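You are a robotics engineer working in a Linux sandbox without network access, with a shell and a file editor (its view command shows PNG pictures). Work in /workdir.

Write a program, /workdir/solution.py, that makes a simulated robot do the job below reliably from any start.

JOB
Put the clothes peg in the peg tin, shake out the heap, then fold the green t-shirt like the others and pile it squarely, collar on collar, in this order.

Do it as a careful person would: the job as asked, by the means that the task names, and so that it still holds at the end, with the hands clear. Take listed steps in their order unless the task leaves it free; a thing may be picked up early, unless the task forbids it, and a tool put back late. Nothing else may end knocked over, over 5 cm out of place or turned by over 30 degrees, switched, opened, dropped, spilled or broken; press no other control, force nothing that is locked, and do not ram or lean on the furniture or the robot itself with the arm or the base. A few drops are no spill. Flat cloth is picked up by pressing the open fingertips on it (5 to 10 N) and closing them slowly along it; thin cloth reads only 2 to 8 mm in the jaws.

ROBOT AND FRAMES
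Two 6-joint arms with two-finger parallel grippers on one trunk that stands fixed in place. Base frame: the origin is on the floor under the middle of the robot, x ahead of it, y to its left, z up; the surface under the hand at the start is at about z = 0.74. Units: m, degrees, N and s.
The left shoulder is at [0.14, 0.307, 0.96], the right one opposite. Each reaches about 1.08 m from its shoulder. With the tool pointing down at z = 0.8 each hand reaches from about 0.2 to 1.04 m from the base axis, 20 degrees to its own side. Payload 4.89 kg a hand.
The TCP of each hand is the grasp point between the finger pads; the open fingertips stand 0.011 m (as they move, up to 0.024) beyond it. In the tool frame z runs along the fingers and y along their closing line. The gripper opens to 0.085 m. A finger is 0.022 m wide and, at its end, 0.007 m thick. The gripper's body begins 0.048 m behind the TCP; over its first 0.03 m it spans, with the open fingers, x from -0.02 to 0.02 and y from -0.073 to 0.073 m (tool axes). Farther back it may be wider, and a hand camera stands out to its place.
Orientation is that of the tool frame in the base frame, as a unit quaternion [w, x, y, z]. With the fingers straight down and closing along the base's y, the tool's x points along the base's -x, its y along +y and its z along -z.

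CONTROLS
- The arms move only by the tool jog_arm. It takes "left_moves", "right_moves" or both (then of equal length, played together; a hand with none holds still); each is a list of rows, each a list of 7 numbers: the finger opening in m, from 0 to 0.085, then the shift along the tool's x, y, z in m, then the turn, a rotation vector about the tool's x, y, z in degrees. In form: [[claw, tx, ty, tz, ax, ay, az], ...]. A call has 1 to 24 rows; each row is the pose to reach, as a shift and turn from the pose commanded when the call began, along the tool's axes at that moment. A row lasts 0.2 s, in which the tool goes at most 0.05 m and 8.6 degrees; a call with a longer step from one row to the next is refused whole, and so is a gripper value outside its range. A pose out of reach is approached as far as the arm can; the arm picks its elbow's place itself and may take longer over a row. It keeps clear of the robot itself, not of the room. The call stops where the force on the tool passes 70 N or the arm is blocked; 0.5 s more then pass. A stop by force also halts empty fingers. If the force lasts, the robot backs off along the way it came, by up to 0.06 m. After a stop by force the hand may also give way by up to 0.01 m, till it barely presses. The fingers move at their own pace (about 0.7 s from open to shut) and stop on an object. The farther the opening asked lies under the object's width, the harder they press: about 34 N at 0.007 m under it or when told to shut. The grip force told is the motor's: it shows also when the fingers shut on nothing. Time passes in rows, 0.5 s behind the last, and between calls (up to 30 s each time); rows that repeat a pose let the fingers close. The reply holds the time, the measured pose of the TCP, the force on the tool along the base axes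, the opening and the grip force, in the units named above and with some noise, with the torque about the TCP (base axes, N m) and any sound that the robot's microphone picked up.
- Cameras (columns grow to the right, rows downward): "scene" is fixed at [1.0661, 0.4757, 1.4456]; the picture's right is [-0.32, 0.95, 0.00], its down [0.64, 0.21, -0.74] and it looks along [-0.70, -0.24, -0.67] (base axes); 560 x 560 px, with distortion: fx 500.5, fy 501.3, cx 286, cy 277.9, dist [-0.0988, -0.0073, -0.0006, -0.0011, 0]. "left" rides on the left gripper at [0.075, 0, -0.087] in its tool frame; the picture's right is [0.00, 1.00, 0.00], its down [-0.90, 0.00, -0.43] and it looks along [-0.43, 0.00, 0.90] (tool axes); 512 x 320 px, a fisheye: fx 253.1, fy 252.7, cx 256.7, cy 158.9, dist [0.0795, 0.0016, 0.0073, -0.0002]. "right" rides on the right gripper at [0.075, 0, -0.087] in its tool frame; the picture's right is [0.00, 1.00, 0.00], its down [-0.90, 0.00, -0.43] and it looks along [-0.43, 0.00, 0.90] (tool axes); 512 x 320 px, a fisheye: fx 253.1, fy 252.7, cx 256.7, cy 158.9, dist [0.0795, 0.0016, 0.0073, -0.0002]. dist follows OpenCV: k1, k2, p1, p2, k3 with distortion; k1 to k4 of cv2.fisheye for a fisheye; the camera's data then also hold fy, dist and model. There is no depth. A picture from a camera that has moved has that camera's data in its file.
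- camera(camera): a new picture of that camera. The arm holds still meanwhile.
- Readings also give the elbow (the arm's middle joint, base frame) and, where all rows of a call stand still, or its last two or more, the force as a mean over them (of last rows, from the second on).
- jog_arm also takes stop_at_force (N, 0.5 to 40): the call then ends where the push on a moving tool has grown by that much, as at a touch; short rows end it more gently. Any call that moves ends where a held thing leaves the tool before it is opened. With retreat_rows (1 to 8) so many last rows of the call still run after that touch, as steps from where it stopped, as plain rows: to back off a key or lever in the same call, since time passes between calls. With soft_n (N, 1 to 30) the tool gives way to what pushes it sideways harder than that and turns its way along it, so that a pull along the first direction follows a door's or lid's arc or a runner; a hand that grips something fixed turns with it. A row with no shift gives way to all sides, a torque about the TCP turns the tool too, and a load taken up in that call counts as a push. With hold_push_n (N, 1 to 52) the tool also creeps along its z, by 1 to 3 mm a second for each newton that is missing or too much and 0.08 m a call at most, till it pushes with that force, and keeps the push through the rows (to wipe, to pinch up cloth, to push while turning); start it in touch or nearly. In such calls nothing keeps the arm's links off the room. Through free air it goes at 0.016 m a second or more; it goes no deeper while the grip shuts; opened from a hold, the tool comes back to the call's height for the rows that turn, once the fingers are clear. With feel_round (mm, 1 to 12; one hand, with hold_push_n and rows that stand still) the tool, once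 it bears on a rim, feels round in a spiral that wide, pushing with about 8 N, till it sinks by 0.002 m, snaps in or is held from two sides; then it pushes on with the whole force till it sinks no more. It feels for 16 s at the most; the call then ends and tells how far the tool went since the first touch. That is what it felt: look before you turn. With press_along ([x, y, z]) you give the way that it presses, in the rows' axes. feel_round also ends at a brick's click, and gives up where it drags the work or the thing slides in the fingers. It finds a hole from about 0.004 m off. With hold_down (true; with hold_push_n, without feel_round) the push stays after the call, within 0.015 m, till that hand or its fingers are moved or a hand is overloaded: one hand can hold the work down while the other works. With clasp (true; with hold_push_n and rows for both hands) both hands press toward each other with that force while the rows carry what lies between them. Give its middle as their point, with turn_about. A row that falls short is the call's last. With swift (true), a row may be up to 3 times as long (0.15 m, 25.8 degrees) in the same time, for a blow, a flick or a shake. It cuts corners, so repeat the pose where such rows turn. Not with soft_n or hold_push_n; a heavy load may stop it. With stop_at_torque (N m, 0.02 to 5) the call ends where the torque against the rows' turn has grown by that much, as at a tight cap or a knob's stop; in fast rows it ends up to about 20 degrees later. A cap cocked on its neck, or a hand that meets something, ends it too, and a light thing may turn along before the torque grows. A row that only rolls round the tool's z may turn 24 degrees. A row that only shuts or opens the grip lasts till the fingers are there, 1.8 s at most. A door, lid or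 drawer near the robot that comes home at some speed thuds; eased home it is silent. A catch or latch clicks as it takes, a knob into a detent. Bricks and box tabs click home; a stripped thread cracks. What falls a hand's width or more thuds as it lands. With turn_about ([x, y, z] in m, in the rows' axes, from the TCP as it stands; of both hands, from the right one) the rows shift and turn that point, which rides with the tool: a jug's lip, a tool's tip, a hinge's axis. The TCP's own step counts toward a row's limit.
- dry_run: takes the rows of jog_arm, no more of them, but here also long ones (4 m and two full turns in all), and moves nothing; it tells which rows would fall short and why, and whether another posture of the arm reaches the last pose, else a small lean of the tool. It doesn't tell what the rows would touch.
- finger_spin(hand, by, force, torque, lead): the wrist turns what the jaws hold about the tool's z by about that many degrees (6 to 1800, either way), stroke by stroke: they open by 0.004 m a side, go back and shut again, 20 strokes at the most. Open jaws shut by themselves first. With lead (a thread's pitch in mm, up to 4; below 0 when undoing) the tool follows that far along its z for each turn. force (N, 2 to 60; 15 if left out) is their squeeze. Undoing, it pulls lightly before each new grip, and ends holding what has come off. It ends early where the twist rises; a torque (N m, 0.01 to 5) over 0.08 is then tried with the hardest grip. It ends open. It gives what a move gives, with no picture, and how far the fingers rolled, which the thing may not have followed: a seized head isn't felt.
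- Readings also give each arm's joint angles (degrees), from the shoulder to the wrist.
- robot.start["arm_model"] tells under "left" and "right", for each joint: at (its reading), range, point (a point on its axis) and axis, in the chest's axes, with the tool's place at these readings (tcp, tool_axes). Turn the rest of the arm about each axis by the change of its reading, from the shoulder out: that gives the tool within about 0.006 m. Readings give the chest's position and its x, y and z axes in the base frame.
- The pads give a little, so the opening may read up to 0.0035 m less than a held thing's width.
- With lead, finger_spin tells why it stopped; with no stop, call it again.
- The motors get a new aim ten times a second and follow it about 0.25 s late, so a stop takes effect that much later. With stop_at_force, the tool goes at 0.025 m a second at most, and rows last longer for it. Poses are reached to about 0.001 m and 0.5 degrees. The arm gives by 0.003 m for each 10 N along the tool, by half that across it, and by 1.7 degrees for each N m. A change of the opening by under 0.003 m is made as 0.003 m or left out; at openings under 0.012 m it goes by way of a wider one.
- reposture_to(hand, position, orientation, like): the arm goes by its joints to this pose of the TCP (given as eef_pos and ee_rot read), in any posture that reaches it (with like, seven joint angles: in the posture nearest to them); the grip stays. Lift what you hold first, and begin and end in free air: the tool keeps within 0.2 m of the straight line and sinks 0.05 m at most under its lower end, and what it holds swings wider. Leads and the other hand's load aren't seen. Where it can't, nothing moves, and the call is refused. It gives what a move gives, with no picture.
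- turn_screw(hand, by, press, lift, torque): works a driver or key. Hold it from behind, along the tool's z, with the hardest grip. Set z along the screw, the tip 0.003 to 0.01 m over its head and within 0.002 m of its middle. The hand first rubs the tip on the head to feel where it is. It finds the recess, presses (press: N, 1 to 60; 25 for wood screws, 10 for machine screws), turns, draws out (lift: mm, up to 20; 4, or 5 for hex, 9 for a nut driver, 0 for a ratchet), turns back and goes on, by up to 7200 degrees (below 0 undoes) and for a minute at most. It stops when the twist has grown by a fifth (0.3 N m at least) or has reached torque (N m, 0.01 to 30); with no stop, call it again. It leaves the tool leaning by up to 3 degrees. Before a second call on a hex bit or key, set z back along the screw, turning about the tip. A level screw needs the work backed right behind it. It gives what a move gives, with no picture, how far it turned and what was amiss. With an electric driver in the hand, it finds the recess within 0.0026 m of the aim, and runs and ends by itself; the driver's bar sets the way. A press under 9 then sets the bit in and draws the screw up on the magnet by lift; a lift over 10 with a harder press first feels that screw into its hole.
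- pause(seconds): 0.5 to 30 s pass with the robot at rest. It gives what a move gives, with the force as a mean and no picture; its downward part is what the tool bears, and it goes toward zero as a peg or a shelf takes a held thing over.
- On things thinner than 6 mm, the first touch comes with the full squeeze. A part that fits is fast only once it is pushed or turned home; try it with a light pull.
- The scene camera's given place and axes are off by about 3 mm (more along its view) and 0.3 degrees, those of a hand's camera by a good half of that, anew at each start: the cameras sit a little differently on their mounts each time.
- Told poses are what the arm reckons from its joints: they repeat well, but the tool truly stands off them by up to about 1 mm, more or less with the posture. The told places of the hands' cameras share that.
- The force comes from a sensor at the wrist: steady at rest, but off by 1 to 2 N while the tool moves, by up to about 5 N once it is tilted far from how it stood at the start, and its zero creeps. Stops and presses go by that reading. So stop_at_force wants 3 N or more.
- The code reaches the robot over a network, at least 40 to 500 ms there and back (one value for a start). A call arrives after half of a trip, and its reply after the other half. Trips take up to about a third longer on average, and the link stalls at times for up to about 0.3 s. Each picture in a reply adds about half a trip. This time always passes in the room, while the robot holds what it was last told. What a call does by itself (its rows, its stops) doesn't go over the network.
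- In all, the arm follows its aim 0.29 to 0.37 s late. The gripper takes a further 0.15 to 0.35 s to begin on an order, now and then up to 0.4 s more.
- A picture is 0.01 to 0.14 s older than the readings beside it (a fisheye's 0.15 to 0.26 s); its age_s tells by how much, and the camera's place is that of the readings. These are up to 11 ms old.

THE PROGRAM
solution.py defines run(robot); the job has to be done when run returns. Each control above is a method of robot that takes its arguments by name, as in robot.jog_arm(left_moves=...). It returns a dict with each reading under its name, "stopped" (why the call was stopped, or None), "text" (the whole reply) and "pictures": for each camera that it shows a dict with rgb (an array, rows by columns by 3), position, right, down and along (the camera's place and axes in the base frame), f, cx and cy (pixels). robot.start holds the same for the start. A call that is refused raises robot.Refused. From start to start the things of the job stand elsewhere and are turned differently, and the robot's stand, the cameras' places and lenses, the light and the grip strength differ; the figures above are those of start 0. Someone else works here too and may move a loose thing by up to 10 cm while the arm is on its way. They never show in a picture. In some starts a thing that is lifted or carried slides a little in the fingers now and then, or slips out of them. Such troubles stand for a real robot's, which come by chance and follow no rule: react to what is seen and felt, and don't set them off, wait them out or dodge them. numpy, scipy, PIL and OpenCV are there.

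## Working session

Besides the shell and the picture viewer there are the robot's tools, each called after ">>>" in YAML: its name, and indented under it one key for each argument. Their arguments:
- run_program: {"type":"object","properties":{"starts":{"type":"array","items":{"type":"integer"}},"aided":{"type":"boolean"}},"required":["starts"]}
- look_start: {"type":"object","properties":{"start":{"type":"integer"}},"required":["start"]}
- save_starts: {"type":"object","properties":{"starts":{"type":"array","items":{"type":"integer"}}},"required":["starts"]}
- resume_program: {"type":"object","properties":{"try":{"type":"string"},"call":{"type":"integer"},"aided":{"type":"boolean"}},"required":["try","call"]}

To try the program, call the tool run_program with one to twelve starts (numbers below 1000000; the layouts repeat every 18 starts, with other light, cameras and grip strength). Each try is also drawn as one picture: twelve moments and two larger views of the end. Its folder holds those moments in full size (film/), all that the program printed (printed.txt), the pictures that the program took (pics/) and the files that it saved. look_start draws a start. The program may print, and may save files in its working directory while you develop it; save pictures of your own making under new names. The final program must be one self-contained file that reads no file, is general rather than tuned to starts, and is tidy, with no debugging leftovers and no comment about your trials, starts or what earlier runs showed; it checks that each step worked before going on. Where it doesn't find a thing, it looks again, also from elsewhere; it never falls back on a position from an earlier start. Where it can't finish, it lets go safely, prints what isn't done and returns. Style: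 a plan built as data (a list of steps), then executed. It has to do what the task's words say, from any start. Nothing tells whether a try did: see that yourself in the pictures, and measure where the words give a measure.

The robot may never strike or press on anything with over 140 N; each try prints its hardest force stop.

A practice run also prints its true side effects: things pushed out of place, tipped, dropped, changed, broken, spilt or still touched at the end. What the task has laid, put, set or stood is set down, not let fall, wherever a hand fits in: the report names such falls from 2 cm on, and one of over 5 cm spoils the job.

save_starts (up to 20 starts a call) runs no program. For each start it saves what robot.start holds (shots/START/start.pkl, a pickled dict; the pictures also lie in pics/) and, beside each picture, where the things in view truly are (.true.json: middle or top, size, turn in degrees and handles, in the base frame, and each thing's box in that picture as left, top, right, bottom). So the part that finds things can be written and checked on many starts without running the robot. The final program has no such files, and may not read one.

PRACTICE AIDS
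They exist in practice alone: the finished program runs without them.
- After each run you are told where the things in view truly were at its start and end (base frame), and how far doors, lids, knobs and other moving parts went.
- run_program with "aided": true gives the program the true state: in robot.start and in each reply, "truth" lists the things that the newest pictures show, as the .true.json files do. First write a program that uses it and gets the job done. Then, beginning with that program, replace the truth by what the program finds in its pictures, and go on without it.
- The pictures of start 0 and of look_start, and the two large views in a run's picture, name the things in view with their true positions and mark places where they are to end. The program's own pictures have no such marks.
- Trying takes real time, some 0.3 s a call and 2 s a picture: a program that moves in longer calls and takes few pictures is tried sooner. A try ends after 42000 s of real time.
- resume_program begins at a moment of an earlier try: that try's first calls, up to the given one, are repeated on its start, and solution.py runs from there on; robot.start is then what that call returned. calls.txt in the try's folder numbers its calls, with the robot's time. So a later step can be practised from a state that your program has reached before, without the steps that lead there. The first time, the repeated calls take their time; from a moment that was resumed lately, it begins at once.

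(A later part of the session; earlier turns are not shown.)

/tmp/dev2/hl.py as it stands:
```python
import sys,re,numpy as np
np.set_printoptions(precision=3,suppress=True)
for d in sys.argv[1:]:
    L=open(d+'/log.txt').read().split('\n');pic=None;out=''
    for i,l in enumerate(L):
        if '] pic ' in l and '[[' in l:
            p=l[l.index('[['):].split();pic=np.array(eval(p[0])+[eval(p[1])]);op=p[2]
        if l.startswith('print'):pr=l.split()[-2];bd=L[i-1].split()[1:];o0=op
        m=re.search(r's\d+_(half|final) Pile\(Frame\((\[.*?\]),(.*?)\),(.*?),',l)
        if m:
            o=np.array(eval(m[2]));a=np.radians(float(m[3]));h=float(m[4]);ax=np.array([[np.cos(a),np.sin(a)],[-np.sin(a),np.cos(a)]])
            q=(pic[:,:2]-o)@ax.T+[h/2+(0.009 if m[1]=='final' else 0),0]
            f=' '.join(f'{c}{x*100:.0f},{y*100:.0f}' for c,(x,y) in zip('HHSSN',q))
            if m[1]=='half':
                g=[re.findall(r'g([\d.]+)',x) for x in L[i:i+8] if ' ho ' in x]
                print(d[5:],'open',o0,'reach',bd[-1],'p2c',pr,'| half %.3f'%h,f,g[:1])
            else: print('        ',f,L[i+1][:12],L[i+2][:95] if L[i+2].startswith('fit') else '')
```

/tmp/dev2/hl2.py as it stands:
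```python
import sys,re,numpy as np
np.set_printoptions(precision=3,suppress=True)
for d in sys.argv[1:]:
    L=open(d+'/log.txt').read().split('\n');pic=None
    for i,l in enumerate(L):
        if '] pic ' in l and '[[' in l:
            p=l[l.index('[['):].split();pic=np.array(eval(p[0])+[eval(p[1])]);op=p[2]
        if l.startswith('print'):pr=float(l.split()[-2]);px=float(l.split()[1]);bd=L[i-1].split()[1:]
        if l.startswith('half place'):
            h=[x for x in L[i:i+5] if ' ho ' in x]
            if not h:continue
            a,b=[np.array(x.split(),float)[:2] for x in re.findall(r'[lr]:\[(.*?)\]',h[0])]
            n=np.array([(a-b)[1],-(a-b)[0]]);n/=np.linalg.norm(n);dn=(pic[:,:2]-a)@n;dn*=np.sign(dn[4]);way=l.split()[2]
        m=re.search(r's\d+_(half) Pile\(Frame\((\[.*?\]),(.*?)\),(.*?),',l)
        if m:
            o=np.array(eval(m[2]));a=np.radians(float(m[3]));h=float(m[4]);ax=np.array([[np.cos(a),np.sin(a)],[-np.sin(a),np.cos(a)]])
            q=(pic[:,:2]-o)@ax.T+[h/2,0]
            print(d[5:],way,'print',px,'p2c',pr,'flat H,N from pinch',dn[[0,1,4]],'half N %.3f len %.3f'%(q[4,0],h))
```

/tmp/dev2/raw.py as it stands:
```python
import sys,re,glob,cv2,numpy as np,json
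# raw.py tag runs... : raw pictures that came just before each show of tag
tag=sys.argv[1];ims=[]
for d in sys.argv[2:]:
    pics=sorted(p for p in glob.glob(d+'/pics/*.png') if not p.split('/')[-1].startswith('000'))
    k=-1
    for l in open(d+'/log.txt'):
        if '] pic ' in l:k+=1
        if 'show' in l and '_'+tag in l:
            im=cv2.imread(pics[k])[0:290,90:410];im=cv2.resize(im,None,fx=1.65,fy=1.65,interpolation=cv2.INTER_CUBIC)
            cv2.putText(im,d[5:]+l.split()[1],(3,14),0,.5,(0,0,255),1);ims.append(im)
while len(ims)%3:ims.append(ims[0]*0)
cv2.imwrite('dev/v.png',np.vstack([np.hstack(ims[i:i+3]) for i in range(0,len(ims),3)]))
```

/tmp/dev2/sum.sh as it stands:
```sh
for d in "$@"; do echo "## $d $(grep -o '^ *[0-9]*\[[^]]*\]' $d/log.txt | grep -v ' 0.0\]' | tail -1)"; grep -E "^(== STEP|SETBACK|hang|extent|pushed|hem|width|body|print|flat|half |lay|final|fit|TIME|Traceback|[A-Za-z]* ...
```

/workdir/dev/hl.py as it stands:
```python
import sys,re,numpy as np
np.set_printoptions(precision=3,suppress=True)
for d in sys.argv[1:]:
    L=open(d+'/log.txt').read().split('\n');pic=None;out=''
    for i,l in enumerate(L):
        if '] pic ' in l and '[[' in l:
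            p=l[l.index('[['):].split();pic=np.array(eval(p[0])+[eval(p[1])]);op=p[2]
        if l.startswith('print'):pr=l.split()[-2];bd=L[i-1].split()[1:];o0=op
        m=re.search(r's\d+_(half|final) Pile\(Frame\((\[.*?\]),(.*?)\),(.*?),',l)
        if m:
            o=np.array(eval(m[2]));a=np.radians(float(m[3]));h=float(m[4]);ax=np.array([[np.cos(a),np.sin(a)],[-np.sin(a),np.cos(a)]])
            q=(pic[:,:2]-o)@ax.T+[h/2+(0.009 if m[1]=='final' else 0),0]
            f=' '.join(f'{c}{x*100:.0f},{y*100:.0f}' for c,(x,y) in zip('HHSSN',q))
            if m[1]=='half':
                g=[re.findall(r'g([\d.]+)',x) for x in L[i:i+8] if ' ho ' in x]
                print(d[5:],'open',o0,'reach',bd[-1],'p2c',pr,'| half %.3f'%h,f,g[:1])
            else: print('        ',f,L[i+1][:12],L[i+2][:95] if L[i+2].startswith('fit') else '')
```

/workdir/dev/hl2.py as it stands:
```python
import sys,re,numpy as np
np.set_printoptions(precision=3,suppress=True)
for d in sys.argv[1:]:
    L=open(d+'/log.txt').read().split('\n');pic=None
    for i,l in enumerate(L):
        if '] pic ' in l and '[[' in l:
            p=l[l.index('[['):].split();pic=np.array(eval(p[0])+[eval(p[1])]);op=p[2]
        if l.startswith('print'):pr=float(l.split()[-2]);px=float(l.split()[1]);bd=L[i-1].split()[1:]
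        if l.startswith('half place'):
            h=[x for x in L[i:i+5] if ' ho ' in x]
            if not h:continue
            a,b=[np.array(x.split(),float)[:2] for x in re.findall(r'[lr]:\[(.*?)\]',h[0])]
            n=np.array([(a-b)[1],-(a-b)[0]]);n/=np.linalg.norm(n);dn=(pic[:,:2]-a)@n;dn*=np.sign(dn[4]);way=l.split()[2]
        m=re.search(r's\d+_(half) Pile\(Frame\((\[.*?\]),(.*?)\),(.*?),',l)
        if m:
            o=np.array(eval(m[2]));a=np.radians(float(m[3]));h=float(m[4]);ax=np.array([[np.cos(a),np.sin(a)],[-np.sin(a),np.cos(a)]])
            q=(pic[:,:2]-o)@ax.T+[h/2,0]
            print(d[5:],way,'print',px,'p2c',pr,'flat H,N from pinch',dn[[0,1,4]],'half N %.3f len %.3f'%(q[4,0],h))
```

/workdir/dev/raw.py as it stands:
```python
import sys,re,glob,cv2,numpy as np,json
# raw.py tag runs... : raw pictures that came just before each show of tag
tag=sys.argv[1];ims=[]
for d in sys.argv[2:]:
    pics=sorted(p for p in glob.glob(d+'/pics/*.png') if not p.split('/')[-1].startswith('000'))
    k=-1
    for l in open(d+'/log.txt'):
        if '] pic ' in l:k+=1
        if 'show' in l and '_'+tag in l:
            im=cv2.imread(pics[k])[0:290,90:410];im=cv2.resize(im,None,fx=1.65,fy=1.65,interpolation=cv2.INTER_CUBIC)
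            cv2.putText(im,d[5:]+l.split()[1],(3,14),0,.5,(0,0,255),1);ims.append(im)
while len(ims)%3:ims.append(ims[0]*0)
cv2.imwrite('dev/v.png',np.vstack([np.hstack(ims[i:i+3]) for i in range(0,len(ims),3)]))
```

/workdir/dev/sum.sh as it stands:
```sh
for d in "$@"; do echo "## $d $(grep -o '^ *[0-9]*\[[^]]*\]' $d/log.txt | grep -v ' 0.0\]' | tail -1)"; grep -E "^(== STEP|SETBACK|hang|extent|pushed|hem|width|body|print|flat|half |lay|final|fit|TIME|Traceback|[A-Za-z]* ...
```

```bash
cd /workdir; sed -i 's/hang|extent|pushed|hem|width|body/pushed|width|body/' dev/sum.sh; bash dev/sum.sh runs/019_*; python3 dev/raw.py final runs/019_*; grep -h -B5 -A2 "SETBACK" runs/019_start{12,8}/log.txt | cut -c1-200 | head -40
```

```text
## runs/019_start0 115[5620|286.6]
[take the 31;[take it b 50;width 0.524;width 0.452;[shake it 73;body 0.462 0.032 0.006 0.657;flat 0.843 0.84 0.843 False True;width 0.448;body 0.471 -0.023 0.014 0.633;print 0.395 0.009 [0.175 0.098] 0.237 3.236;flat 0.853 0.84 0.855 True True;[fold it i 88;half place -1 0.046 [0.41 0.1 ] 65.0 [14 0 8 1] [0.038 0.041 0.05 0.06 ];width 0.429;[fold its 96;half 0.358 [-0.243 0.239] -0.000 -0.015 -0.017 0.002;lay 0.0 0 -0.027 0.004 0.008;[get it sq 111;final 0.041 0.0;fit 0.929 [ 0.001 -0.002 0.006 0.008] [0.004 0.006] [0.004 0.001 0.012 0.002] -0.896;[leave the 113;[see that 113;
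## runs/019_start11 164[7524|411.8]
[take the 31;[take it b 50;width 0.659;width 0.465;width 0.750;SETBACK the shirt has slipped out of the fingers;[take the 90;[take it b 111;width 0.650;width 0.463;[shake it 135;body 0.456 -0.052 0.032 0.613;flat 0.805 0.82 0.805 False True;width 0.450;body 0.479 -0.026 0.010 0.613;flat 0.819 0.83 0.819 False True;width 0.448;body 0.463 0.036 0.014 0.599;print 0.388 -0.003 [0.175 0.095] 0.211 1.621;flat 0.806 0.82 0.819 True True;[fold it i 162;half place -1 0.049 [0.49 0.06] 50.0 [14 0 27 3] [0.041 0.041 0.045 0.06 ];TIME UP;
## runs/019_start12 130[5681|288.7]
SETBACK stopped in row 5 (left hand): the held thing left the tool;[take the 28;SETBACK stopped in row 6 (left hand): the held thing left the tool;[take the 43;[take it b 65;width 0.540;width 0.452;[shake it 88;body 0.458 -0.028 0.011 0.633;flat 0.836 0.85 0.836 False True;width 0.446;body 0.464 0.061 0.008 0.617;print 0.392 -0.000 [0.173 0.092] 0.224 -0.424;flat 0.811 0.83 0.836 True True;[fold it i 103;half place -1 0.048 [0.49 0.06] 45.0 [14 0 27 10] [0.039 0.043 0.053 0.054];width 0.430;[fold its 111;half 0.350 [-0.243 0.237] -0.004 -0.019 -0.015 0.002;lay 0.0 0 -0.021 0.004 0.008;[get it sq 126;final 0.043 0.0;fit 0.927 [-0.009 0.001 -0.012 0.001] [-0.006 0.001] [0.001 0.003 0.007 0.003] 1.291;[leave the 128;[see that 128;
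## runs/019_start15 160[7568|402.3]
[take the 32;[take it b 51;width 0.385;width 0.648;width 0.672;width 0.426;[shake it 93;body 0.446 -0.011 0.008 0.658;print 0.451 0.018 [0.169 0.095] 0.207 0.35;flat 0.846 0.86 0.846 True True;[fold it i 96;half place 1 0.052 [0.27 0.1 ] -55.0 [10 14 18 5] [0.044 0.05 0.057 0.06 ];width 0.429;[fold its 103;half 0.333 [-0.232 0.245] 0.010 0.019 -0.012 0.006;SETBACK the first fold isn't right;[take the 111;[take it b 132;width 0.553;width 0.621;width 0.695;TIME UP;
## runs/019_start17 114[5654|290.6]
[take the 31;[take it b 50;width 0.707;width 0.469;[shake it 73;body 0.472 0.024 0.006 0.641;flat 0.878 0.89 0.878 False True;width 0.451;body 0.472 -0.067 0.015 0.617;print 0.388 0.006 [0.172 0.095] 0.228 0.339;flat 0.868 0.87 0.878 True True;[fold it i 88;half place -1 0.048 [0.43 0.08] 55.0 [14 0 27 3] [0.039 0.044 0.053 0.06 ];width 0.429;[fold its 95;half 0.348 [-0.245 0.242] -0.000 -0.019 -0.017 0.002;lay 0.0 0 -0.021 0.004 0.008;[get it sq 110;final 0.047 0.0;fit 0.936 [ 0.004 -0.001 -0.002 0.004] [-0.007 0.005] [0.003 0.001 0.008 0.003] -1.096;[leave the 112;[see that 112;
## runs/019_start2 114[5368|283.2]
[take the 31;[take it b 50;width 0.700;width 0.465;[shake it 73;body 0.475 -0.055 0.008 0.651;flat 0.899 0.9 0.899 False True;width 0.455;body 0.472 -0.010 0.022 0.636;print 0.403 0.005 [0.17 0.095] 0.232 -0.279;flat 0.866 0.87 0.899 True True;[fold it i 88;half place -1 0.046 [0.39 0.12] 60.0 [14 10 0 2] [0.038 0.04 0.041 0.042];width 0.429;[fold its 95;half 0.351 [-0.246 0.236] -0.004 0.000 -0.014 0.002;lay 0.0 0 -0.021 0.004 0.008;[get it sq 110;final 0.042 0.0;fit 0.928 [ 0. -0.006 -0. 0.004] [-0.002 0.011] [0.001 0.002 0.012 0.002] -0.268;[leave the 112;[see that 112;
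## runs/019_start21 151[6765|383.5]
[take the 37;[take it b 56;width 0.591;width 0.749;width 0.716;width 0.462;[shake it 97;body 0.459 -0.018 0.019 0.602;flat 0.784 0.79 0.784 False True;width 0.441;body 0.444 0.056 0.023 0.604;flat 0.766 0.77 0.784 False True;width 0.429;body 0.472 -0.011 0.009 0.506;print 0.404 0.000 [0.168 0.096] 0.101 0.725;flat 0.709 0.71 0.872 True True;[fold it i 124;half place -1 -0.001 [0.33 0.02] 50.0 [27 14 20 22] [-0.009 -0.006 0. 0.022];width 0.429;[fold its 132;half 0.351 [-0.247 0.231] -0.008 -0.050 -0.018 0.008;lay 0.0 0 -0.021 0.004 0.008;[get it sq 147;final 0.040 0.0;fit 0.930 [0.001 0.001 0.007 0.007] [-0. 0.008] [0. 0.004 0.006 0.001] -1.815;[leave the 149;[see that 149;
## runs/019_start23 116[5465|288.8]
[take the 32;[take it b 51;width 0.709;width 0.474;[shake it 75;body 0.475 -0.019 0.007 0.654;flat 0.858 0.86 0.858 False True;width 0.458;body 0.479 -0.023 0.021 0.631;print 0.395 0.002 [0.175 0.097] 0.235 3.935;flat 0.860 0.85 0.87 True True;[fold it i 90;half place -1 0.041 [0.37 0.1 ] 60.0 [14 10 27 0] [0.033 0.036 0.04 0.05 ];width 0.434;[fold its 97;half 0.358 [-0.246 0.24 ] -0.002 -0.031 -0.013 0.006;lay 0.0 0 -0.028 0.004 0.008;[get it sq 112;final 0.063 0.0;fit 0.915 [-0.006 -0.002 -0.002 0.008] [0.004 0.008] [0.002 0.001 0.011 0.007] 0.385;[leave the 114;[see that 114;
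## runs/019_start3 150[7614|390.1]
[take the 31;[take it b 50;width 0.351;width 0.748;width 0.544;width 0.749;SETBACK the shirt has slipped out of the fingers;[take the 103;[take it b 122;width 0.559;width 0.732;width 0.611;TIME UP;
## runs/019_start7 125[5822|301.6]
[take the 32;[take it b 51;width 0.513;width 0.675;width 0.448;[shake it 83;body 0.471 0.051 0.009 0.655;flat 0.904 0.91 0.904 False True;width 0.446;body 0.470 -0.034 0.018 0.646;print 0.420 -0.007 [0.175 0.094] 0.225 -1.840;flat 0.881 0.88 0.904 True True;[fold it i 98;half place -1 0.047 [0.41 0.14] 70.0 [ 0 14 2 10] [0.038 0.039 0.05 0.055];width 0.429;[fold its 106;half 0.363 [-0.242 0.241] -0.005 -0.027 -0.020 0.004;lay 0.0 0 -0.033 0.004 0.008;[get it sq 121;final 0.047 0.000;fit 0.926 [-0.002 -0.009 0.001 0.001] [0.003 0.007] [0.001 0.001 0.011 0.003] -1.481;[leave the 123;[see that 123;
## runs/019_start8 142[7550|400.1]
SETBACK stopped in row 6 (left hand): the held thing left the tool;[take the 30;[take it b 49;width 0.548;width 0.527;width 0.701;width 0.591;width 0.468;[shake it 100;body 0.537 0.020 0.035 0.506;print 0.246 -0.174 [0.173 0.074] 0.259 89.225;flat 0.758 0.77 0.758 True False;width 0.473;body 0.554 -0.000 0.052 0.533;print 0.257 -0.155 [0.174 0.074] 0.276 -88.039;flat 0.785 0.8 0.785 True False;width 0.469;body 0.573 -0.049 0.044 0.558;print 0.27 -0.135 [0.171 0.083] 0.288 -78.354;flat 0.797 0.81 0.797 True False;width 0.496;SETBACK the shirt doesn't come to lie open;[take the 136;TIME UP;
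## runs/019_start9 153[7554|390.2]
[take the 31;[take it b 50;width 0.321;width 0.460;width 0.483;width 0.748;width 0.631;width 0.445;[shake it 110;body 0.461 0.001 0.005 0.645;flat 0.872 0.88 0.872 False True;width 0.436;body 0.455 -0.063 0.031 0.631;print 0.410 0.026 [0.171 0.091] 0.220 2.918;flat 0.834 0.84 0.872 True False;width 0.4;body 0.465 0.047 0.015 0.657;print 0.426 0.005 [0.169 0.092] 0.231 -0.463;flat 0.875 0.88 0.875 True True;[fold it i 137;half place -1 0.046 [0.45 0.08] 60.0 [ 0 2 14 27] [0.038 0.039 0.042 0.05 ];width 0.430;[fold its 144;half 0.349 [-0.243 0.233] -0.002 -0.003 -0.021 0.002;TIME UP;
 19[  27| 25.1] 5  l:[0.323 0.275 0.794] F[0 0 0] g40.0 
 20[  29| 28.3] 21 st l:[0.324 0.275 0.763] F[-1  1  0] g40.0 stopped in row 13 (left hand): the force on the tool changed by as much as was asked; the commanded pose now lies on the row's line, as fa
 21[  32| 31.6] 5  l:[0.323 0.274 0.765] F[ 0  0 -1] g13.6 
 22[  34| 32.9] 3  l:[0.318 0.275 0.865] F[ 0  0 -1] g13.6 
 23[  36| 34.5] 5 sw l:[0.459 0.469 1.005] F[0 0 0] g6.0 heard: thud | stopped in row 5 (left hand): the held thing left the tool; the commanded pose is now the measured one
SETBACK a move was cut short: stopped in row 5 (left hand): the held thing left the tool; the commanded pose is now the measured one
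 24[  37| 35.7] 2  l:[0.459 0.469 1.005] F[0 0 0] g6.0 r:[ 0.638 -0.393  1.184] F[ 0  0 -1] g85.1 
 25[  38| 37.2] 4 sw l:[0.459 0.469 1.005] F[0 0 0] g85.1 r:[ 0.638 -0.393  1.184] F[0 0 0] g85.1 
--
 37[ 548| 59.4] 8 sw l:[0.463 0.228 0.774] F[0 0 0] g50.4 
 38[ 695| 63.1] 10 ho l:[0.463 0.228 0.765] F[ 0  0 10] g6.0 
 39[ 742| 64.3] 2 sw l:[0.467 0.19  0.901] F[ 0  0 -1] g4.4 
 40[ 794| 65.6] 3 sw l:[0.473 0.196 1.165] F[ 0  0 -1] g4.4 r:[ 0.54  -0.096  1.066] F[0 0 0] g9.2 
 41[ 855| 67.6] 12 sw l:[0.485 0.145 1.371] F[ 0  0 -1] g0.0 r:[ 0.563 -0.211  1.05 ] F[0 1 0] g85.1 stopped in row 6 (left hand): the held thing left the tool; the commanded pose is now the measured 
SETBACK a move was cut short: stopped in row 6 (left hand): the held thing left the tool; the commanded pose is now the measured one
 42[ 877| 68.8] 2  l:[0.485 0.145 1.37 ] F[0 0 0] g0.0 r:[ 0.563 -0.211  1.05 ] F[0 1 0] g85.1 
 43[ 879| 70.3] 4 sw l:[0.485 0.145 1.371] F[ 0  0 -1] g84.9 r:[ 0.563 -0.211  1.05 ] F[0 1 0] g85.1 
--
 23[  40| 40.5] 4 sw l:[0.663 0.396 1.012] F[ 0  0 -1] g13.2 
 24[  41|  0.0] pic left [[0.501,0.026,0.75],[0.628,0.03,0.749],[0.497,-0.07,0.751],[0.549,0.089,0.749]] [0.716,-0.054,0.751] 0.12 0.873
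tin score 0.7041
   show s07_tin Frame([0.598, 0.396],45.000)
 25[  45| 43.9] 6  l:[0.599 0.397 0.822] F[1 0 0] g6.0 stopped in row 6 (left hand): the held thing left the tool; the commanded pose is now the measured one
SETBACK a move was cut short: stopped in row 6 (left hand): the held thing left the tool; the commanded pose is now the measured one
 26[  47| 46.0] 5  l:[0.598 0.397 0.972] F[0 1 0] g5.6 r:[ 0.507 -0.429  1.183] F[0 1 0] g85.3 
 27[  48| 48.6] 4 sw l:[0.599 0.397 0.972] F[0 0 0] g85.3 r:[ 0.507 -0.429  1.183] F[0 1 0] g85.3 
--
129[7166|368.4] 10 ho l:[0.495 0.294 0.775] F[0 0 6] g6.4 r:[ 0.378 -0.156  0.777] F[1 1 8] g6.4 
130[7198|369.9] 2 sw l:[0.485 0.253 0.909] F[0 0 0] g6.4 r:[ 0.388 -0.118  0.908] F[ 0  1 -1] g6.0 
131[7254|373.4] 8 sw l:[0.575 0.209 1.49 ] F[1 0 1] g6.4 r:[ 0.491 -0.13   1.491] F[ 0  0 -1] g5.2 
132[7325|377.8] 8 st l:[0.591 0.28  1.49 ] F[ 1 -2  1] g6.4 r:[ 0.473 -0.202  1.492] F[ 1  3 -1] g5.2 stopped in row 8 (right hand): the force on the tool changed by as much as was asked; the commande
width 0.4961
SETBACK the shirt doesn't come to lie open
133[7352|379.3] 2  l:[0.591 0.28  1.49 ] F[ 1 -2  1] g6.4 r:[ 0.473 -0.202  1.492] F[ 1  3 -1] g5.2 
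134[7421|383.1] 13 sw l:[0.555 0.181 0.843] F[0 0 0] g6.0 r:[ 0.485 -0.093  0.843] F[0 0 0] g5.2 
```

View /workdir/dev/v.png

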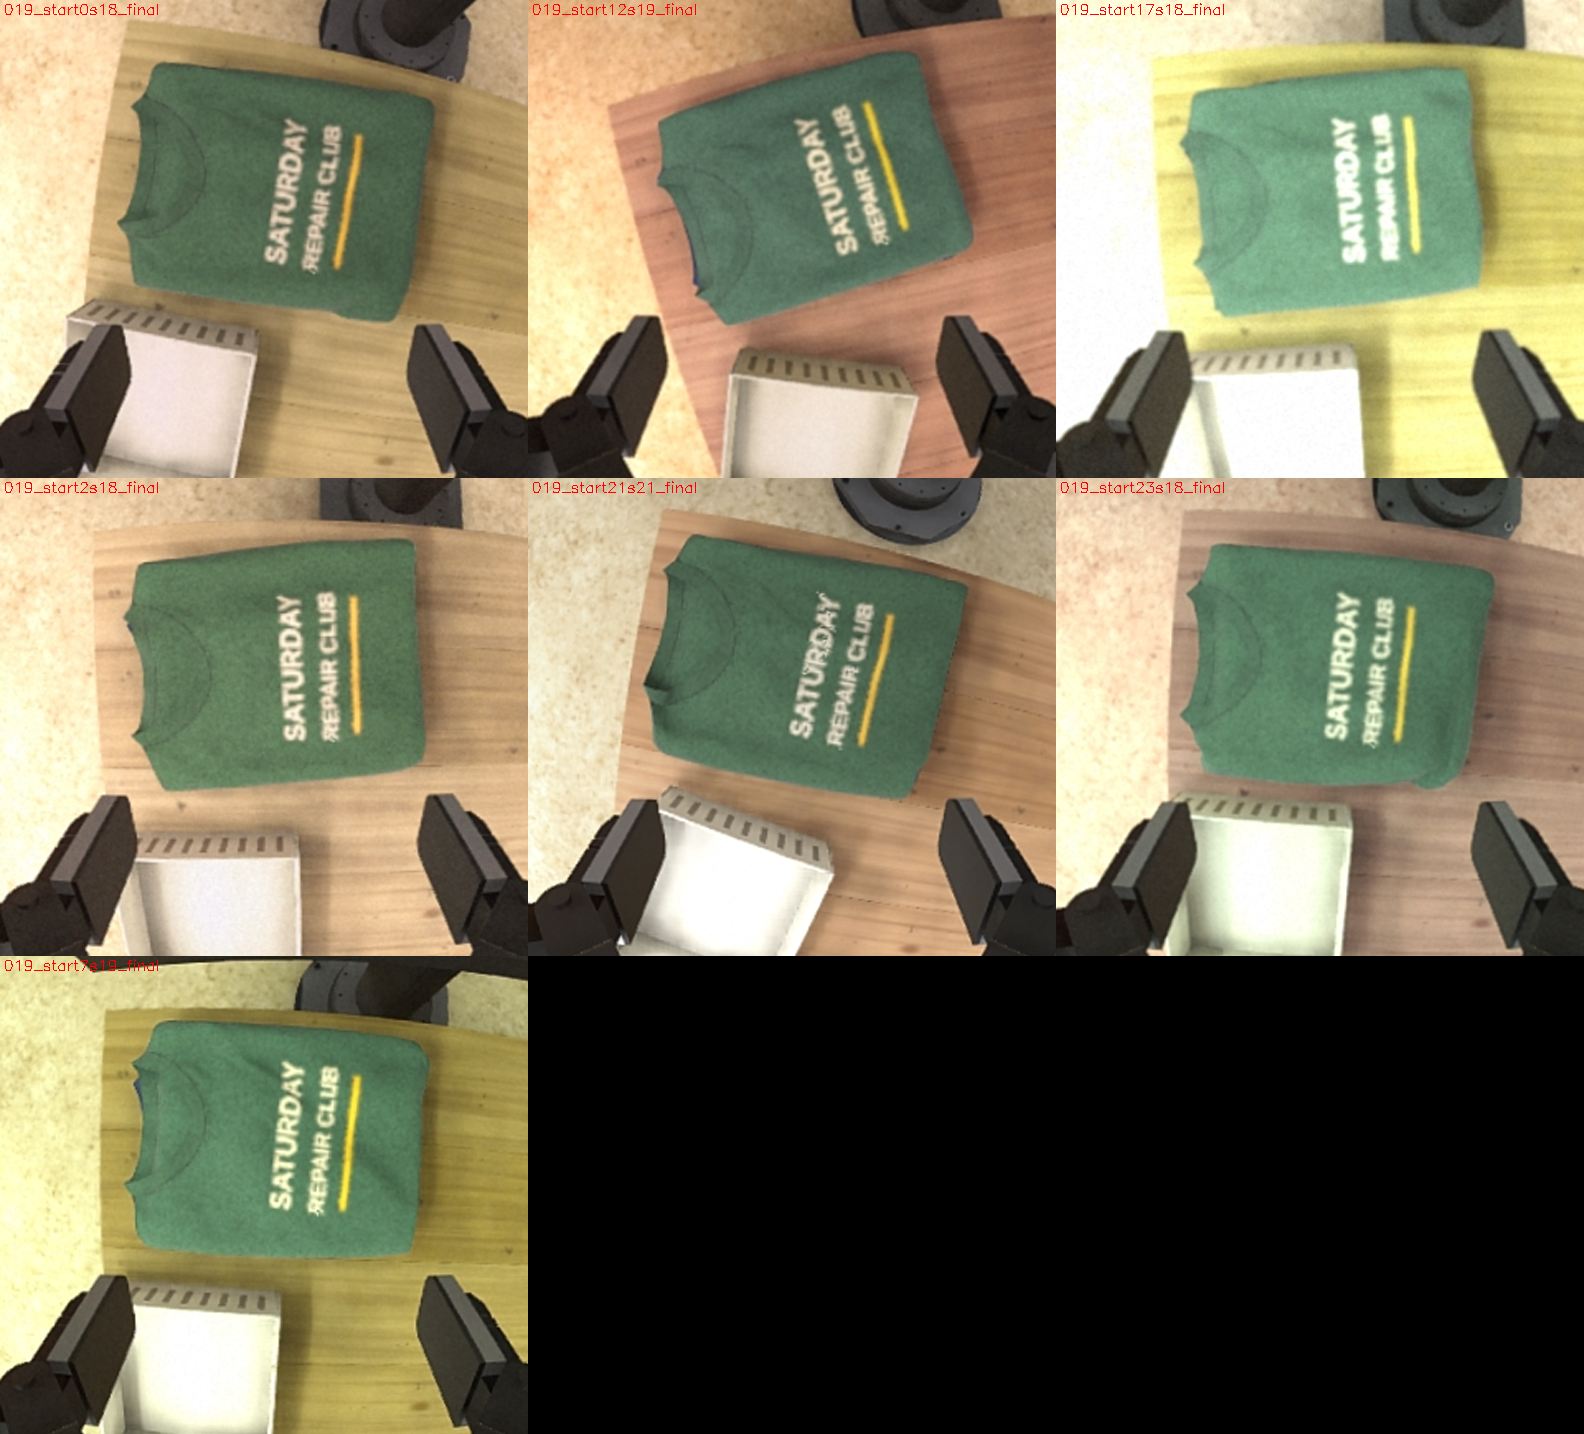

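```bash
cd /workdir; python3 dev/mont.py 6 266 290 runs/019_start{21,15,11,9,8,23}/s*{flat,half}.png; grep -h -B7 "SETBACK the shirt has sl" runs/019_start{11,3}/log.txt runs/014_*/log.txt | cut -c1-180; python3 dev/hl.py runs/019_*; python3 dev/hl2.py runs/019_*
```

```text
   show s15_trail
trail right 0.48 [0.493 0.141]
 82[4146|198.0] 8 sw r:[0.732 0.277 0.768] F[0 0 0] g50.0 
 83[4275|202.0] 10 ho r:[0.735 0.279 0.761] F[-1 -1  5] g5.2 
 84[4367|204.2] 7 sw r:[0.703 0.253 0.897] F[ 0 -1  0] g4.9 
 85[4471|207.2] 10 sw l:[0.475 0.275 1.48 ] F[ 0  0 -1] g6.5 r:[ 0.515 -0.069  1.478] F[0 0 0] g4.9 
 86[4630|212.5] 21 st l:[0.46  0.378 1.479] F[ 0  1 -2] g6.5 r:[ 0.532 -0.17   1.48 ] F[0 0 1] g0.0 stopped in row 12 (right hand): the force on the tool changed by as much as was 
SETBACK the shirt has slipped out of the fingers
--
   show s17_trail
trail left 0.48 [ 0.366 -0.136]
 95[4958|229.6] 8 sw l:[ 0.873 -0.024  0.765] F[0 0 0] g50.2 
 96[5046|233.0] 10 ho l:[ 0.873 -0.025  0.759] F[0 0 7] g4.6 
 97[5104|235.2] 7 sw l:[0.847 0.006 0.893] F[0 0 0] g4.6 
 98[5179|238.0] 9 sw l:[0.726 0.303 1.472] F[-1  0 -1] g4.6 r:[ 0.664 -0.016  1.47 ] F[1 0 0] g4.6 
 99[5312|244.1] 22 st l:[0.752 0.438 1.472] F[0 1 0] g4.6 r:[ 0.64  -0.149  1.472] F[ 1 -1  1] g0.0 stopped in row 15 (right hand): the held thing left the tool; the commanded pose
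SETBACK the shirt has slipped out of the fingers
--
 35[1043| 73.5] 7 sw l:[ 0.753 -0.258  0.77 ] F[1 0 1] g50.5 
 36[1095| 77.3] 10 ho l:[ 0.755 -0.26   0.766] F[ 0 -1  6] g5.9 
 37[1119| 79.0] 4 sw l:[ 0.716 -0.273  0.899] F[0 0 0] g3.5 
 38[1161| 81.8] 9 sw l:[ 0.469 -0.091  1.48 ] F[1 0 0] g3.5 r:[ 0.517 -0.438  1.483] F[-1  0  0] g3.2 
 39[1226| 86.6] 21 st l:[ 0.461 -0.     1.48 ] F[ 2 -1 -1] g3.5 r:[ 0.528 -0.529  1.483] F[-1 -1  1] g1.6 stopped in row 11 (right hand): the force on the tool changed by as much a
width 0.5298
 40[1286| 91.4] 19 sw l:[0.754 0.026 1.435] F[ 2  0 -2] g3.5 r:[ 0.817 -0.475  1.437] F[-1 -1  1] g0.0 
SETBACK the shirt has slipped out of the fingers
--
 35[ 956| 69.2] 7 sw l:[0.639 0.193 0.772] F[0 0 0] g50.5 
 36[ 999| 72.0] 10 ho l:[0.64  0.192 0.765] F[-1 -1  8] g4.6 
 37[1032| 73.6] 4 sw l:[0.601 0.187 0.898] F[ 0  0 -2] g4.2 
 38[1079| 76.9] 8 sw l:[0.493 0.247 1.482] F[ 0  0 -2] g4.2 r:[ 0.493 -0.101  1.482] F[ 0  0 -1] g4.9 
 39[1149| 82.5] 21 st l:[0.496 0.36  1.482] F[ 0  0 -3] g4.2 r:[ 0.494 -0.214  1.482] F[ 0 -1  0] g0.8 stopped in row 13 (left hand): the force on the tool changed by as much as wa
width 0.5741
 40[1212| 87.0] 19 sw l:[0.83  0.344 1.406] F[-2  1 -2] g3.4 r:[ 0.828 -0.199  1.405] F[ 0 -1  0] g0.0 
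SETBACK the shirt has slipped out of the fingers
019_start0 open 0.84 reach 0.6332 p2c 0.2379 | half 0.358 H31,24 H28,-22 S22,-24 S24,26 N34,-2 [['7.6', '6.0']]
         H31,2 H30,-4 S22,7 S22,-6 N35,-2 final 0.0418 fit 0.9296 [ 0.001 -0.002  0.006  0.008] [0.004 0.006] [0.004 0.001 0.012 0.002] -0.896
019_start12 open 0.83 reach 0.6171 p2c 0.2244 | half 0.350 H31,22 H27,-19 S22,-27 S22,29 N33,1 [['4.4', '6.4']]
         H31,1 H31,-4 S22,5 S19,-6 N34,1 final 0.0438 fit 0.9273 [-0.009  0.001 -0.012  0.001] [-0.006  0.001] [0.001 0.003 0.007 0.003] 1.291
019_start15 open 0.86 reach 0.6581 p2c 0.207 | half 0.334 H31,24 H30,-21 S24,-22 S18,23 N32,0 []
019_start17 open 0.87 reach 0.6177 p2c 0.2288 | half 0.349 H31,24 H31,-21 S21,-25 S22,26 N33,-1 [['4.8', '5.9']]
         H33,1 H33,-4 S20,6 S22,-5 N35,-1 final 0.0479 fit 0.9364 [ 0.004 -0.001 -0.002  0.004] [-0.007  0.005] [0.003 0.001 0.008 0.003] -1.0962
019_start2 open 0.87 reach 0.6362 p2c 0.2325 | half 0.352 H31,25 H31,-23 S23,-23 S22,25 N33,-0 [['6.8', '7.6']]
         H33,2 H33,-5 S21,4 S22,-5 N35,-0 final 0.0428 fit 0.9285 [ 0.    -0.006 -0.     0.004] [-0.002  0.011] [0.001 0.002 0.012 0.002] -0.2688
019_start21 open 0.71 reach 0.5064 p2c 0.1017 | half 0.351 H32,22 H29,-21 S16,-32 S25,24 N35,-2 [['7.2', '8.1']]
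         H34,2 H32,-1 S19,7 S24,-5 N36,-2 final 0.0408 fit 0.9308 [0.001 0.001 0.007 0.007] [-0.     0.008] [0.    0.004 0.006 0.001] -1.8151
019_start23 open 0.85 reach 0.6311 p2c 0.2357 | half 0.359 H30,25 H26,-21 S23,-27 S24,25 N34,-0 [['7.9', '6.5']]
         H31,1 H30,-5 S22,7 S22,-5 N35,-0 final 0.0631 fit 0.9159 [-0.006 -0.002 -0.002  0.008] [0.004 0.008] [0.002 0.001 0.011 0.007] 0.3852
019_start7 open 0.88 reach 0.6463 p2c 0.2259 | half 0.364 H31,25 H31,-22 S21,-28 S24,27 N35,-1 [['4.4', '7.2']]
         H31,-0 H32,-5 S21,7 S22,-5 N35,-1 final 0.0474 fit 0.9262 [-0.002 -0.009  0.001  0.001] [0.003 0.007] [0.001 0.001 0.011 0.003] -1.4818
019_start9 open 0.88 reach 0.6578 p2c 0.2315 | half 0.349 H31,23 H31,-23 S23,-26 S23,24 N33,-1 [['7.9', '7.6']]
019_start0 -1 print 0.3952 p2c 0.2379 flat H,N from pinch [-0.234 -0.281  0.359] half N 0.345 len 0.358
019_start12 -1 print 0.3927 p2c 0.2244 flat H,N from pinch [-0.274 -0.273  0.338] half N 0.333 len 0.350
019_start15 1 print 0.4511 p2c 0.207 flat H,N from pinch [-0.295 -0.268  0.32 ] half N 0.320 len 0.334
019_start17 -1 print 0.3888 p2c 0.2288 flat H,N from pinch [-0.289 -0.263  0.342] half N 0.333 len 0.349
019_start2 -1 print 0.4037 p2c 0.2325 flat H,N from pinch [-0.287 -0.292  0.341] half N 0.334 len 0.352
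019_start21 -1 print 0.4048 p2c 0.1017 flat H,N from pinch [-0.271 -0.263  0.207] half N 0.346 len 0.351
019_start23 -1 print 0.3954 p2c 0.2357 flat H,N from pinch [-0.265 -0.269  0.349] half N 0.345 len 0.359
019_start7 -1 print 0.4204 p2c 0.2259 flat H,N from pinch [-0.307 -0.288  0.343] half N 0.346 len 0.364
019_start9 -1 print 0.4263 p2c 0.2315 flat H,N from pinch [-0.32  -0.321  0.343] half N 0.335 len 0.349[ WARN:0@0.054] global loadsave.cpp:275 findDecoder imread_('runs/019_start11/s*half.png'): can't open/read file: check file path/integrity
Traceback (most recent call last):
  File "/workdir/dev/mont.py", line 21, in <module>
    mont(sys.argv[4:],'/workdir/dev/v.png',int(sys.argv[1]),int(sys.argv[2]),int(sys.argv[3]))
    ~~~~^^^^^^^^^^^^^^^^^^^^^^^^^^^^^^^^^^^^^^^^^^^^^^^^^^^^^^^^^^^^^^^^^^^^^^^^^^^^^^^^^^^^^^
  File "/workdir/dev/mont.py", line 12, in mont
    s=min(w/im.shape[1],h/im.shape[0])
            ^^^^^^^^
AttributeError: 'NoneType' object has no attribute 'shape'
```

View /workdir/dev/v.png

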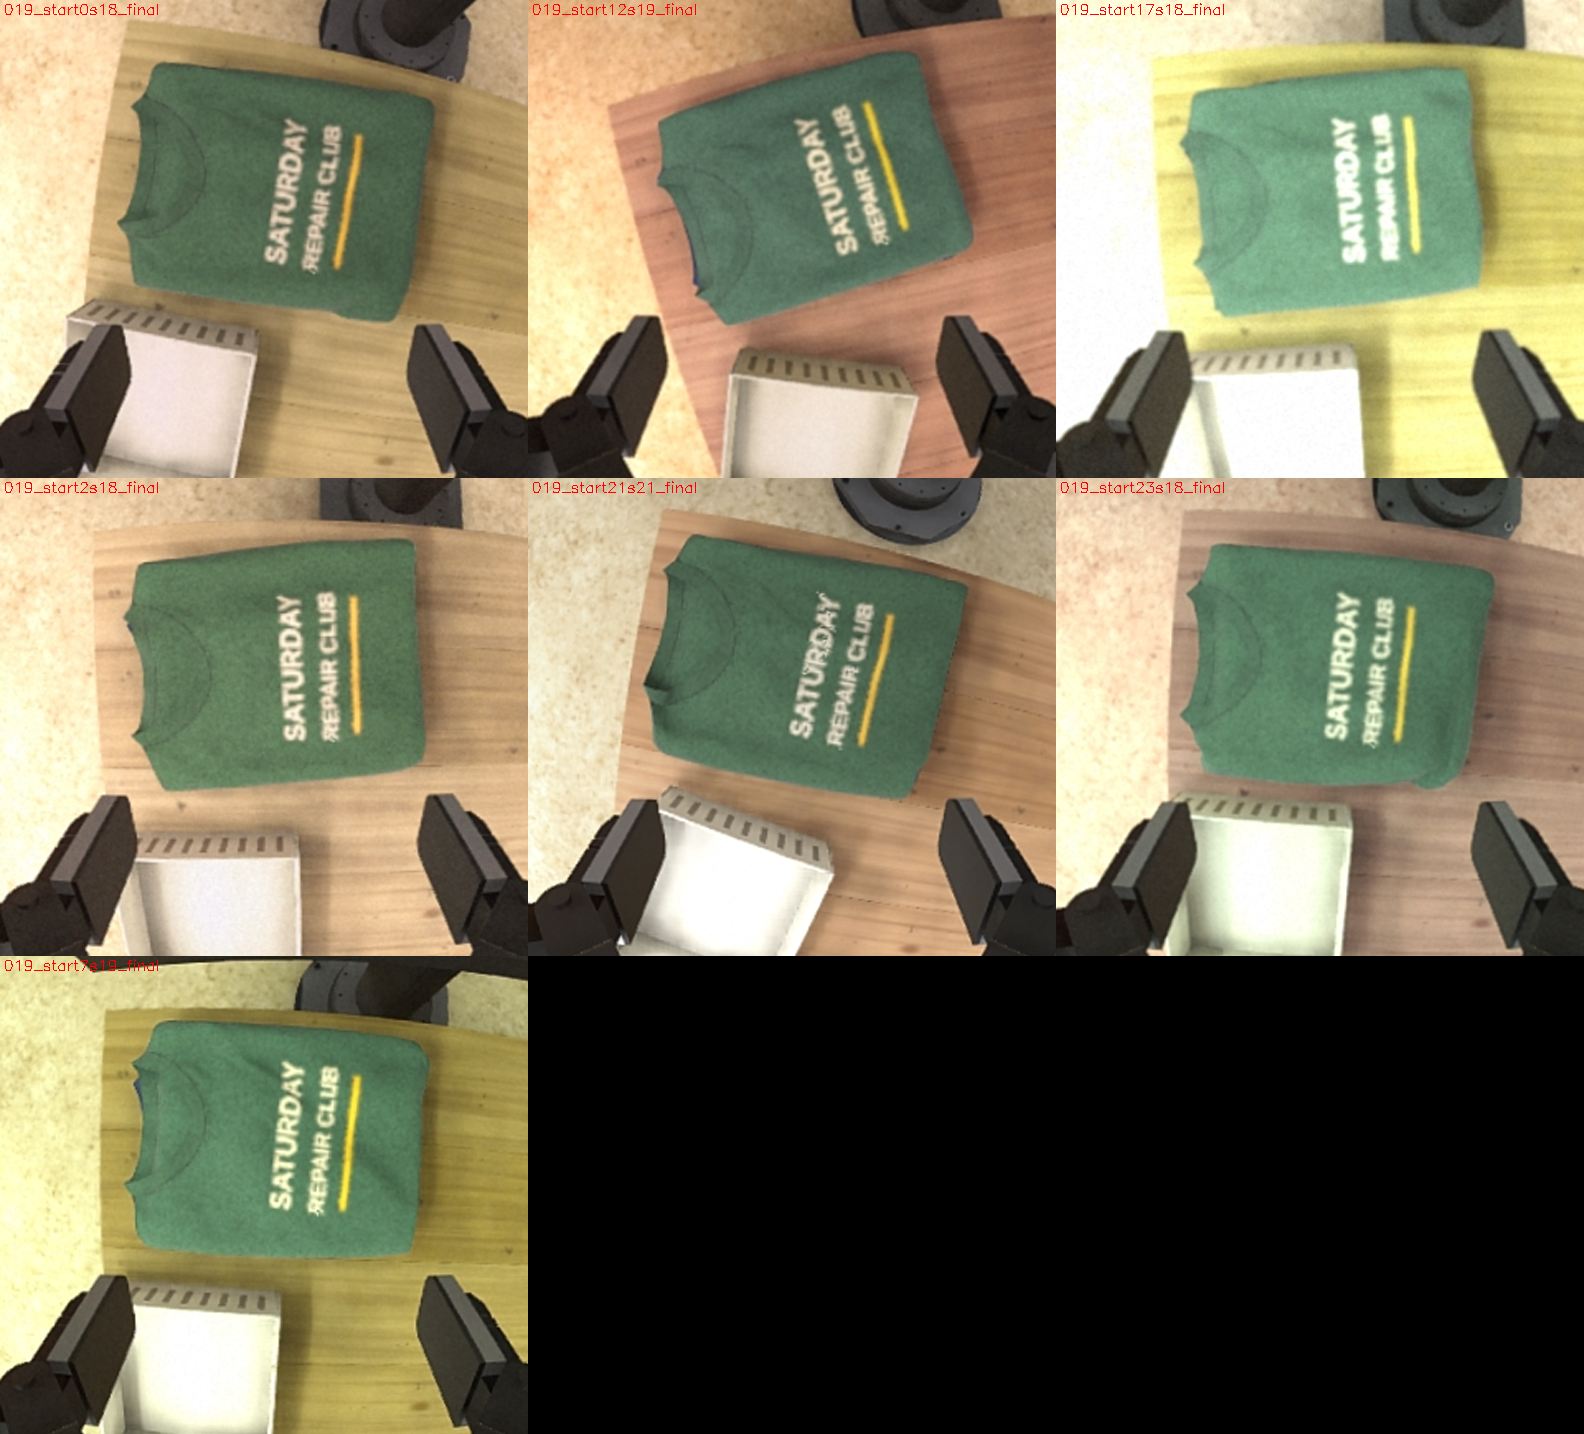

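```bash
cd /workdir; python3 dev/mont.py 6 250 270 $(ls runs/019_start{21,15,11,9,8,23}/s*{flat,half}.png 2>/dev/null)
```

```text
(no output)
```

View /workdir/dev/v.png

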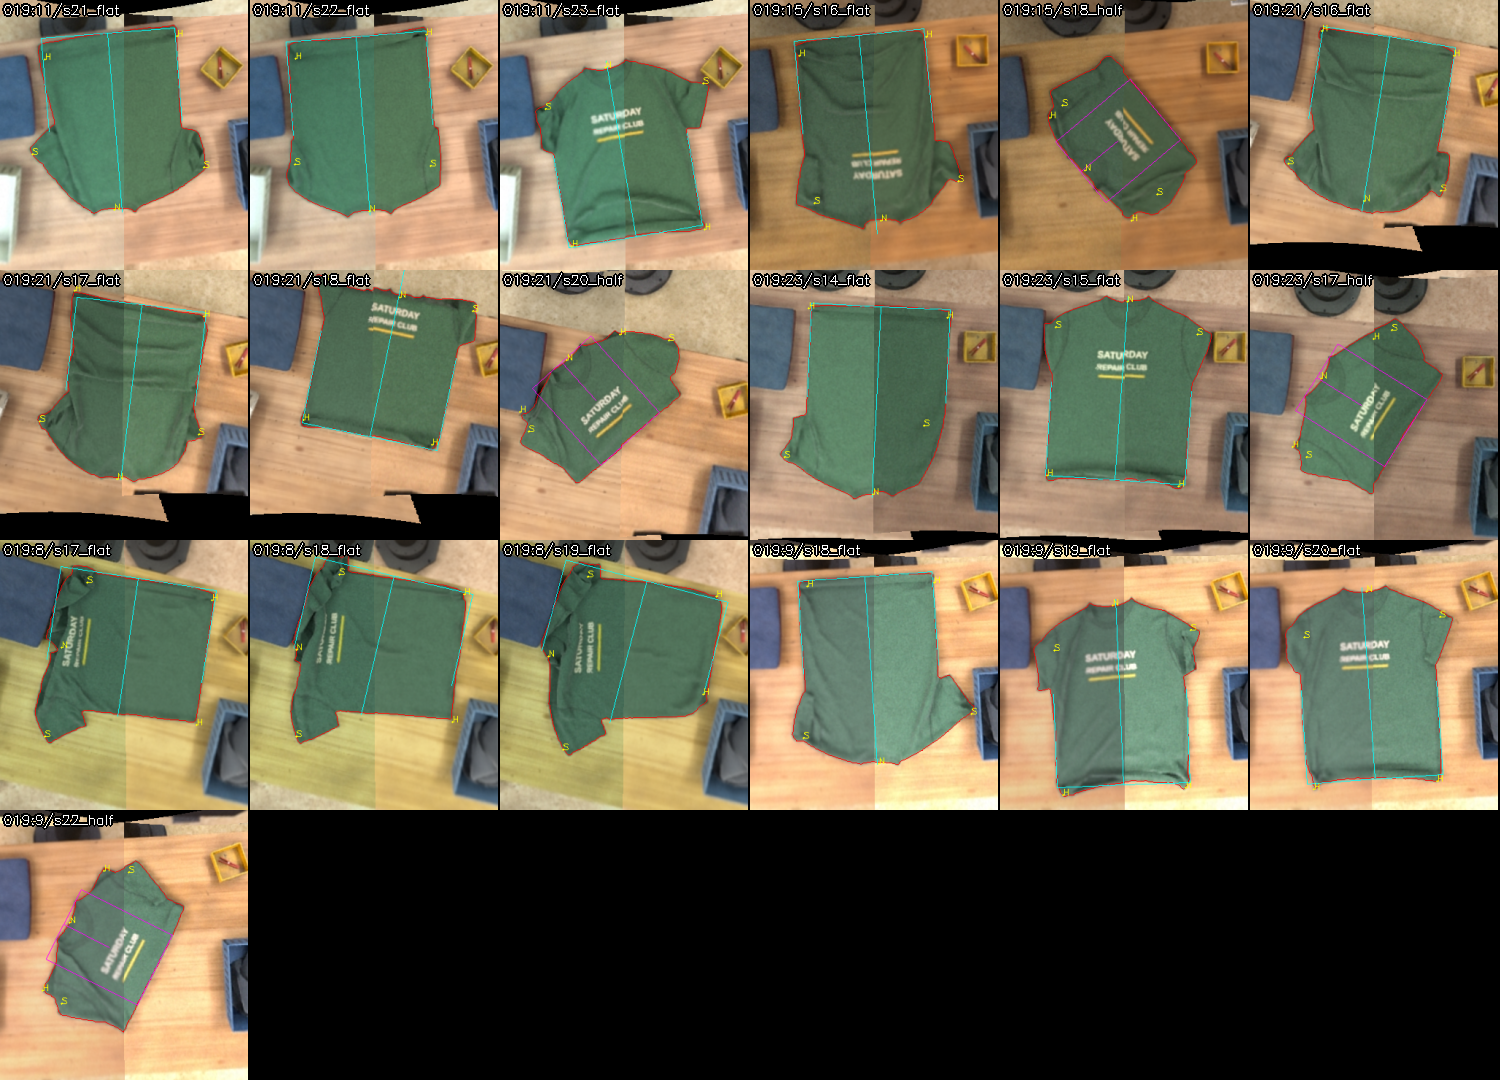

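```bash
cd /workdir; python3 dev/mont.py 4 400 400 runs/019_start{23,0}/film/1[01]* runs/014_start13/film/11* runs/019_start{7,2}/film/11* $(python3 - <<'E'
import glob
d='/workdir/runs/019_start8/';P=[f for f in sorted(glob.glob(d+'pics/*.png')) if '/000_' not in f];k=-1
for l in open(d+'log.txt'):
    if '] pic ' in l:k+=1
    if 's07_tin' in l:print(P[k][9:])
E
)
```

```text
(no output)
```

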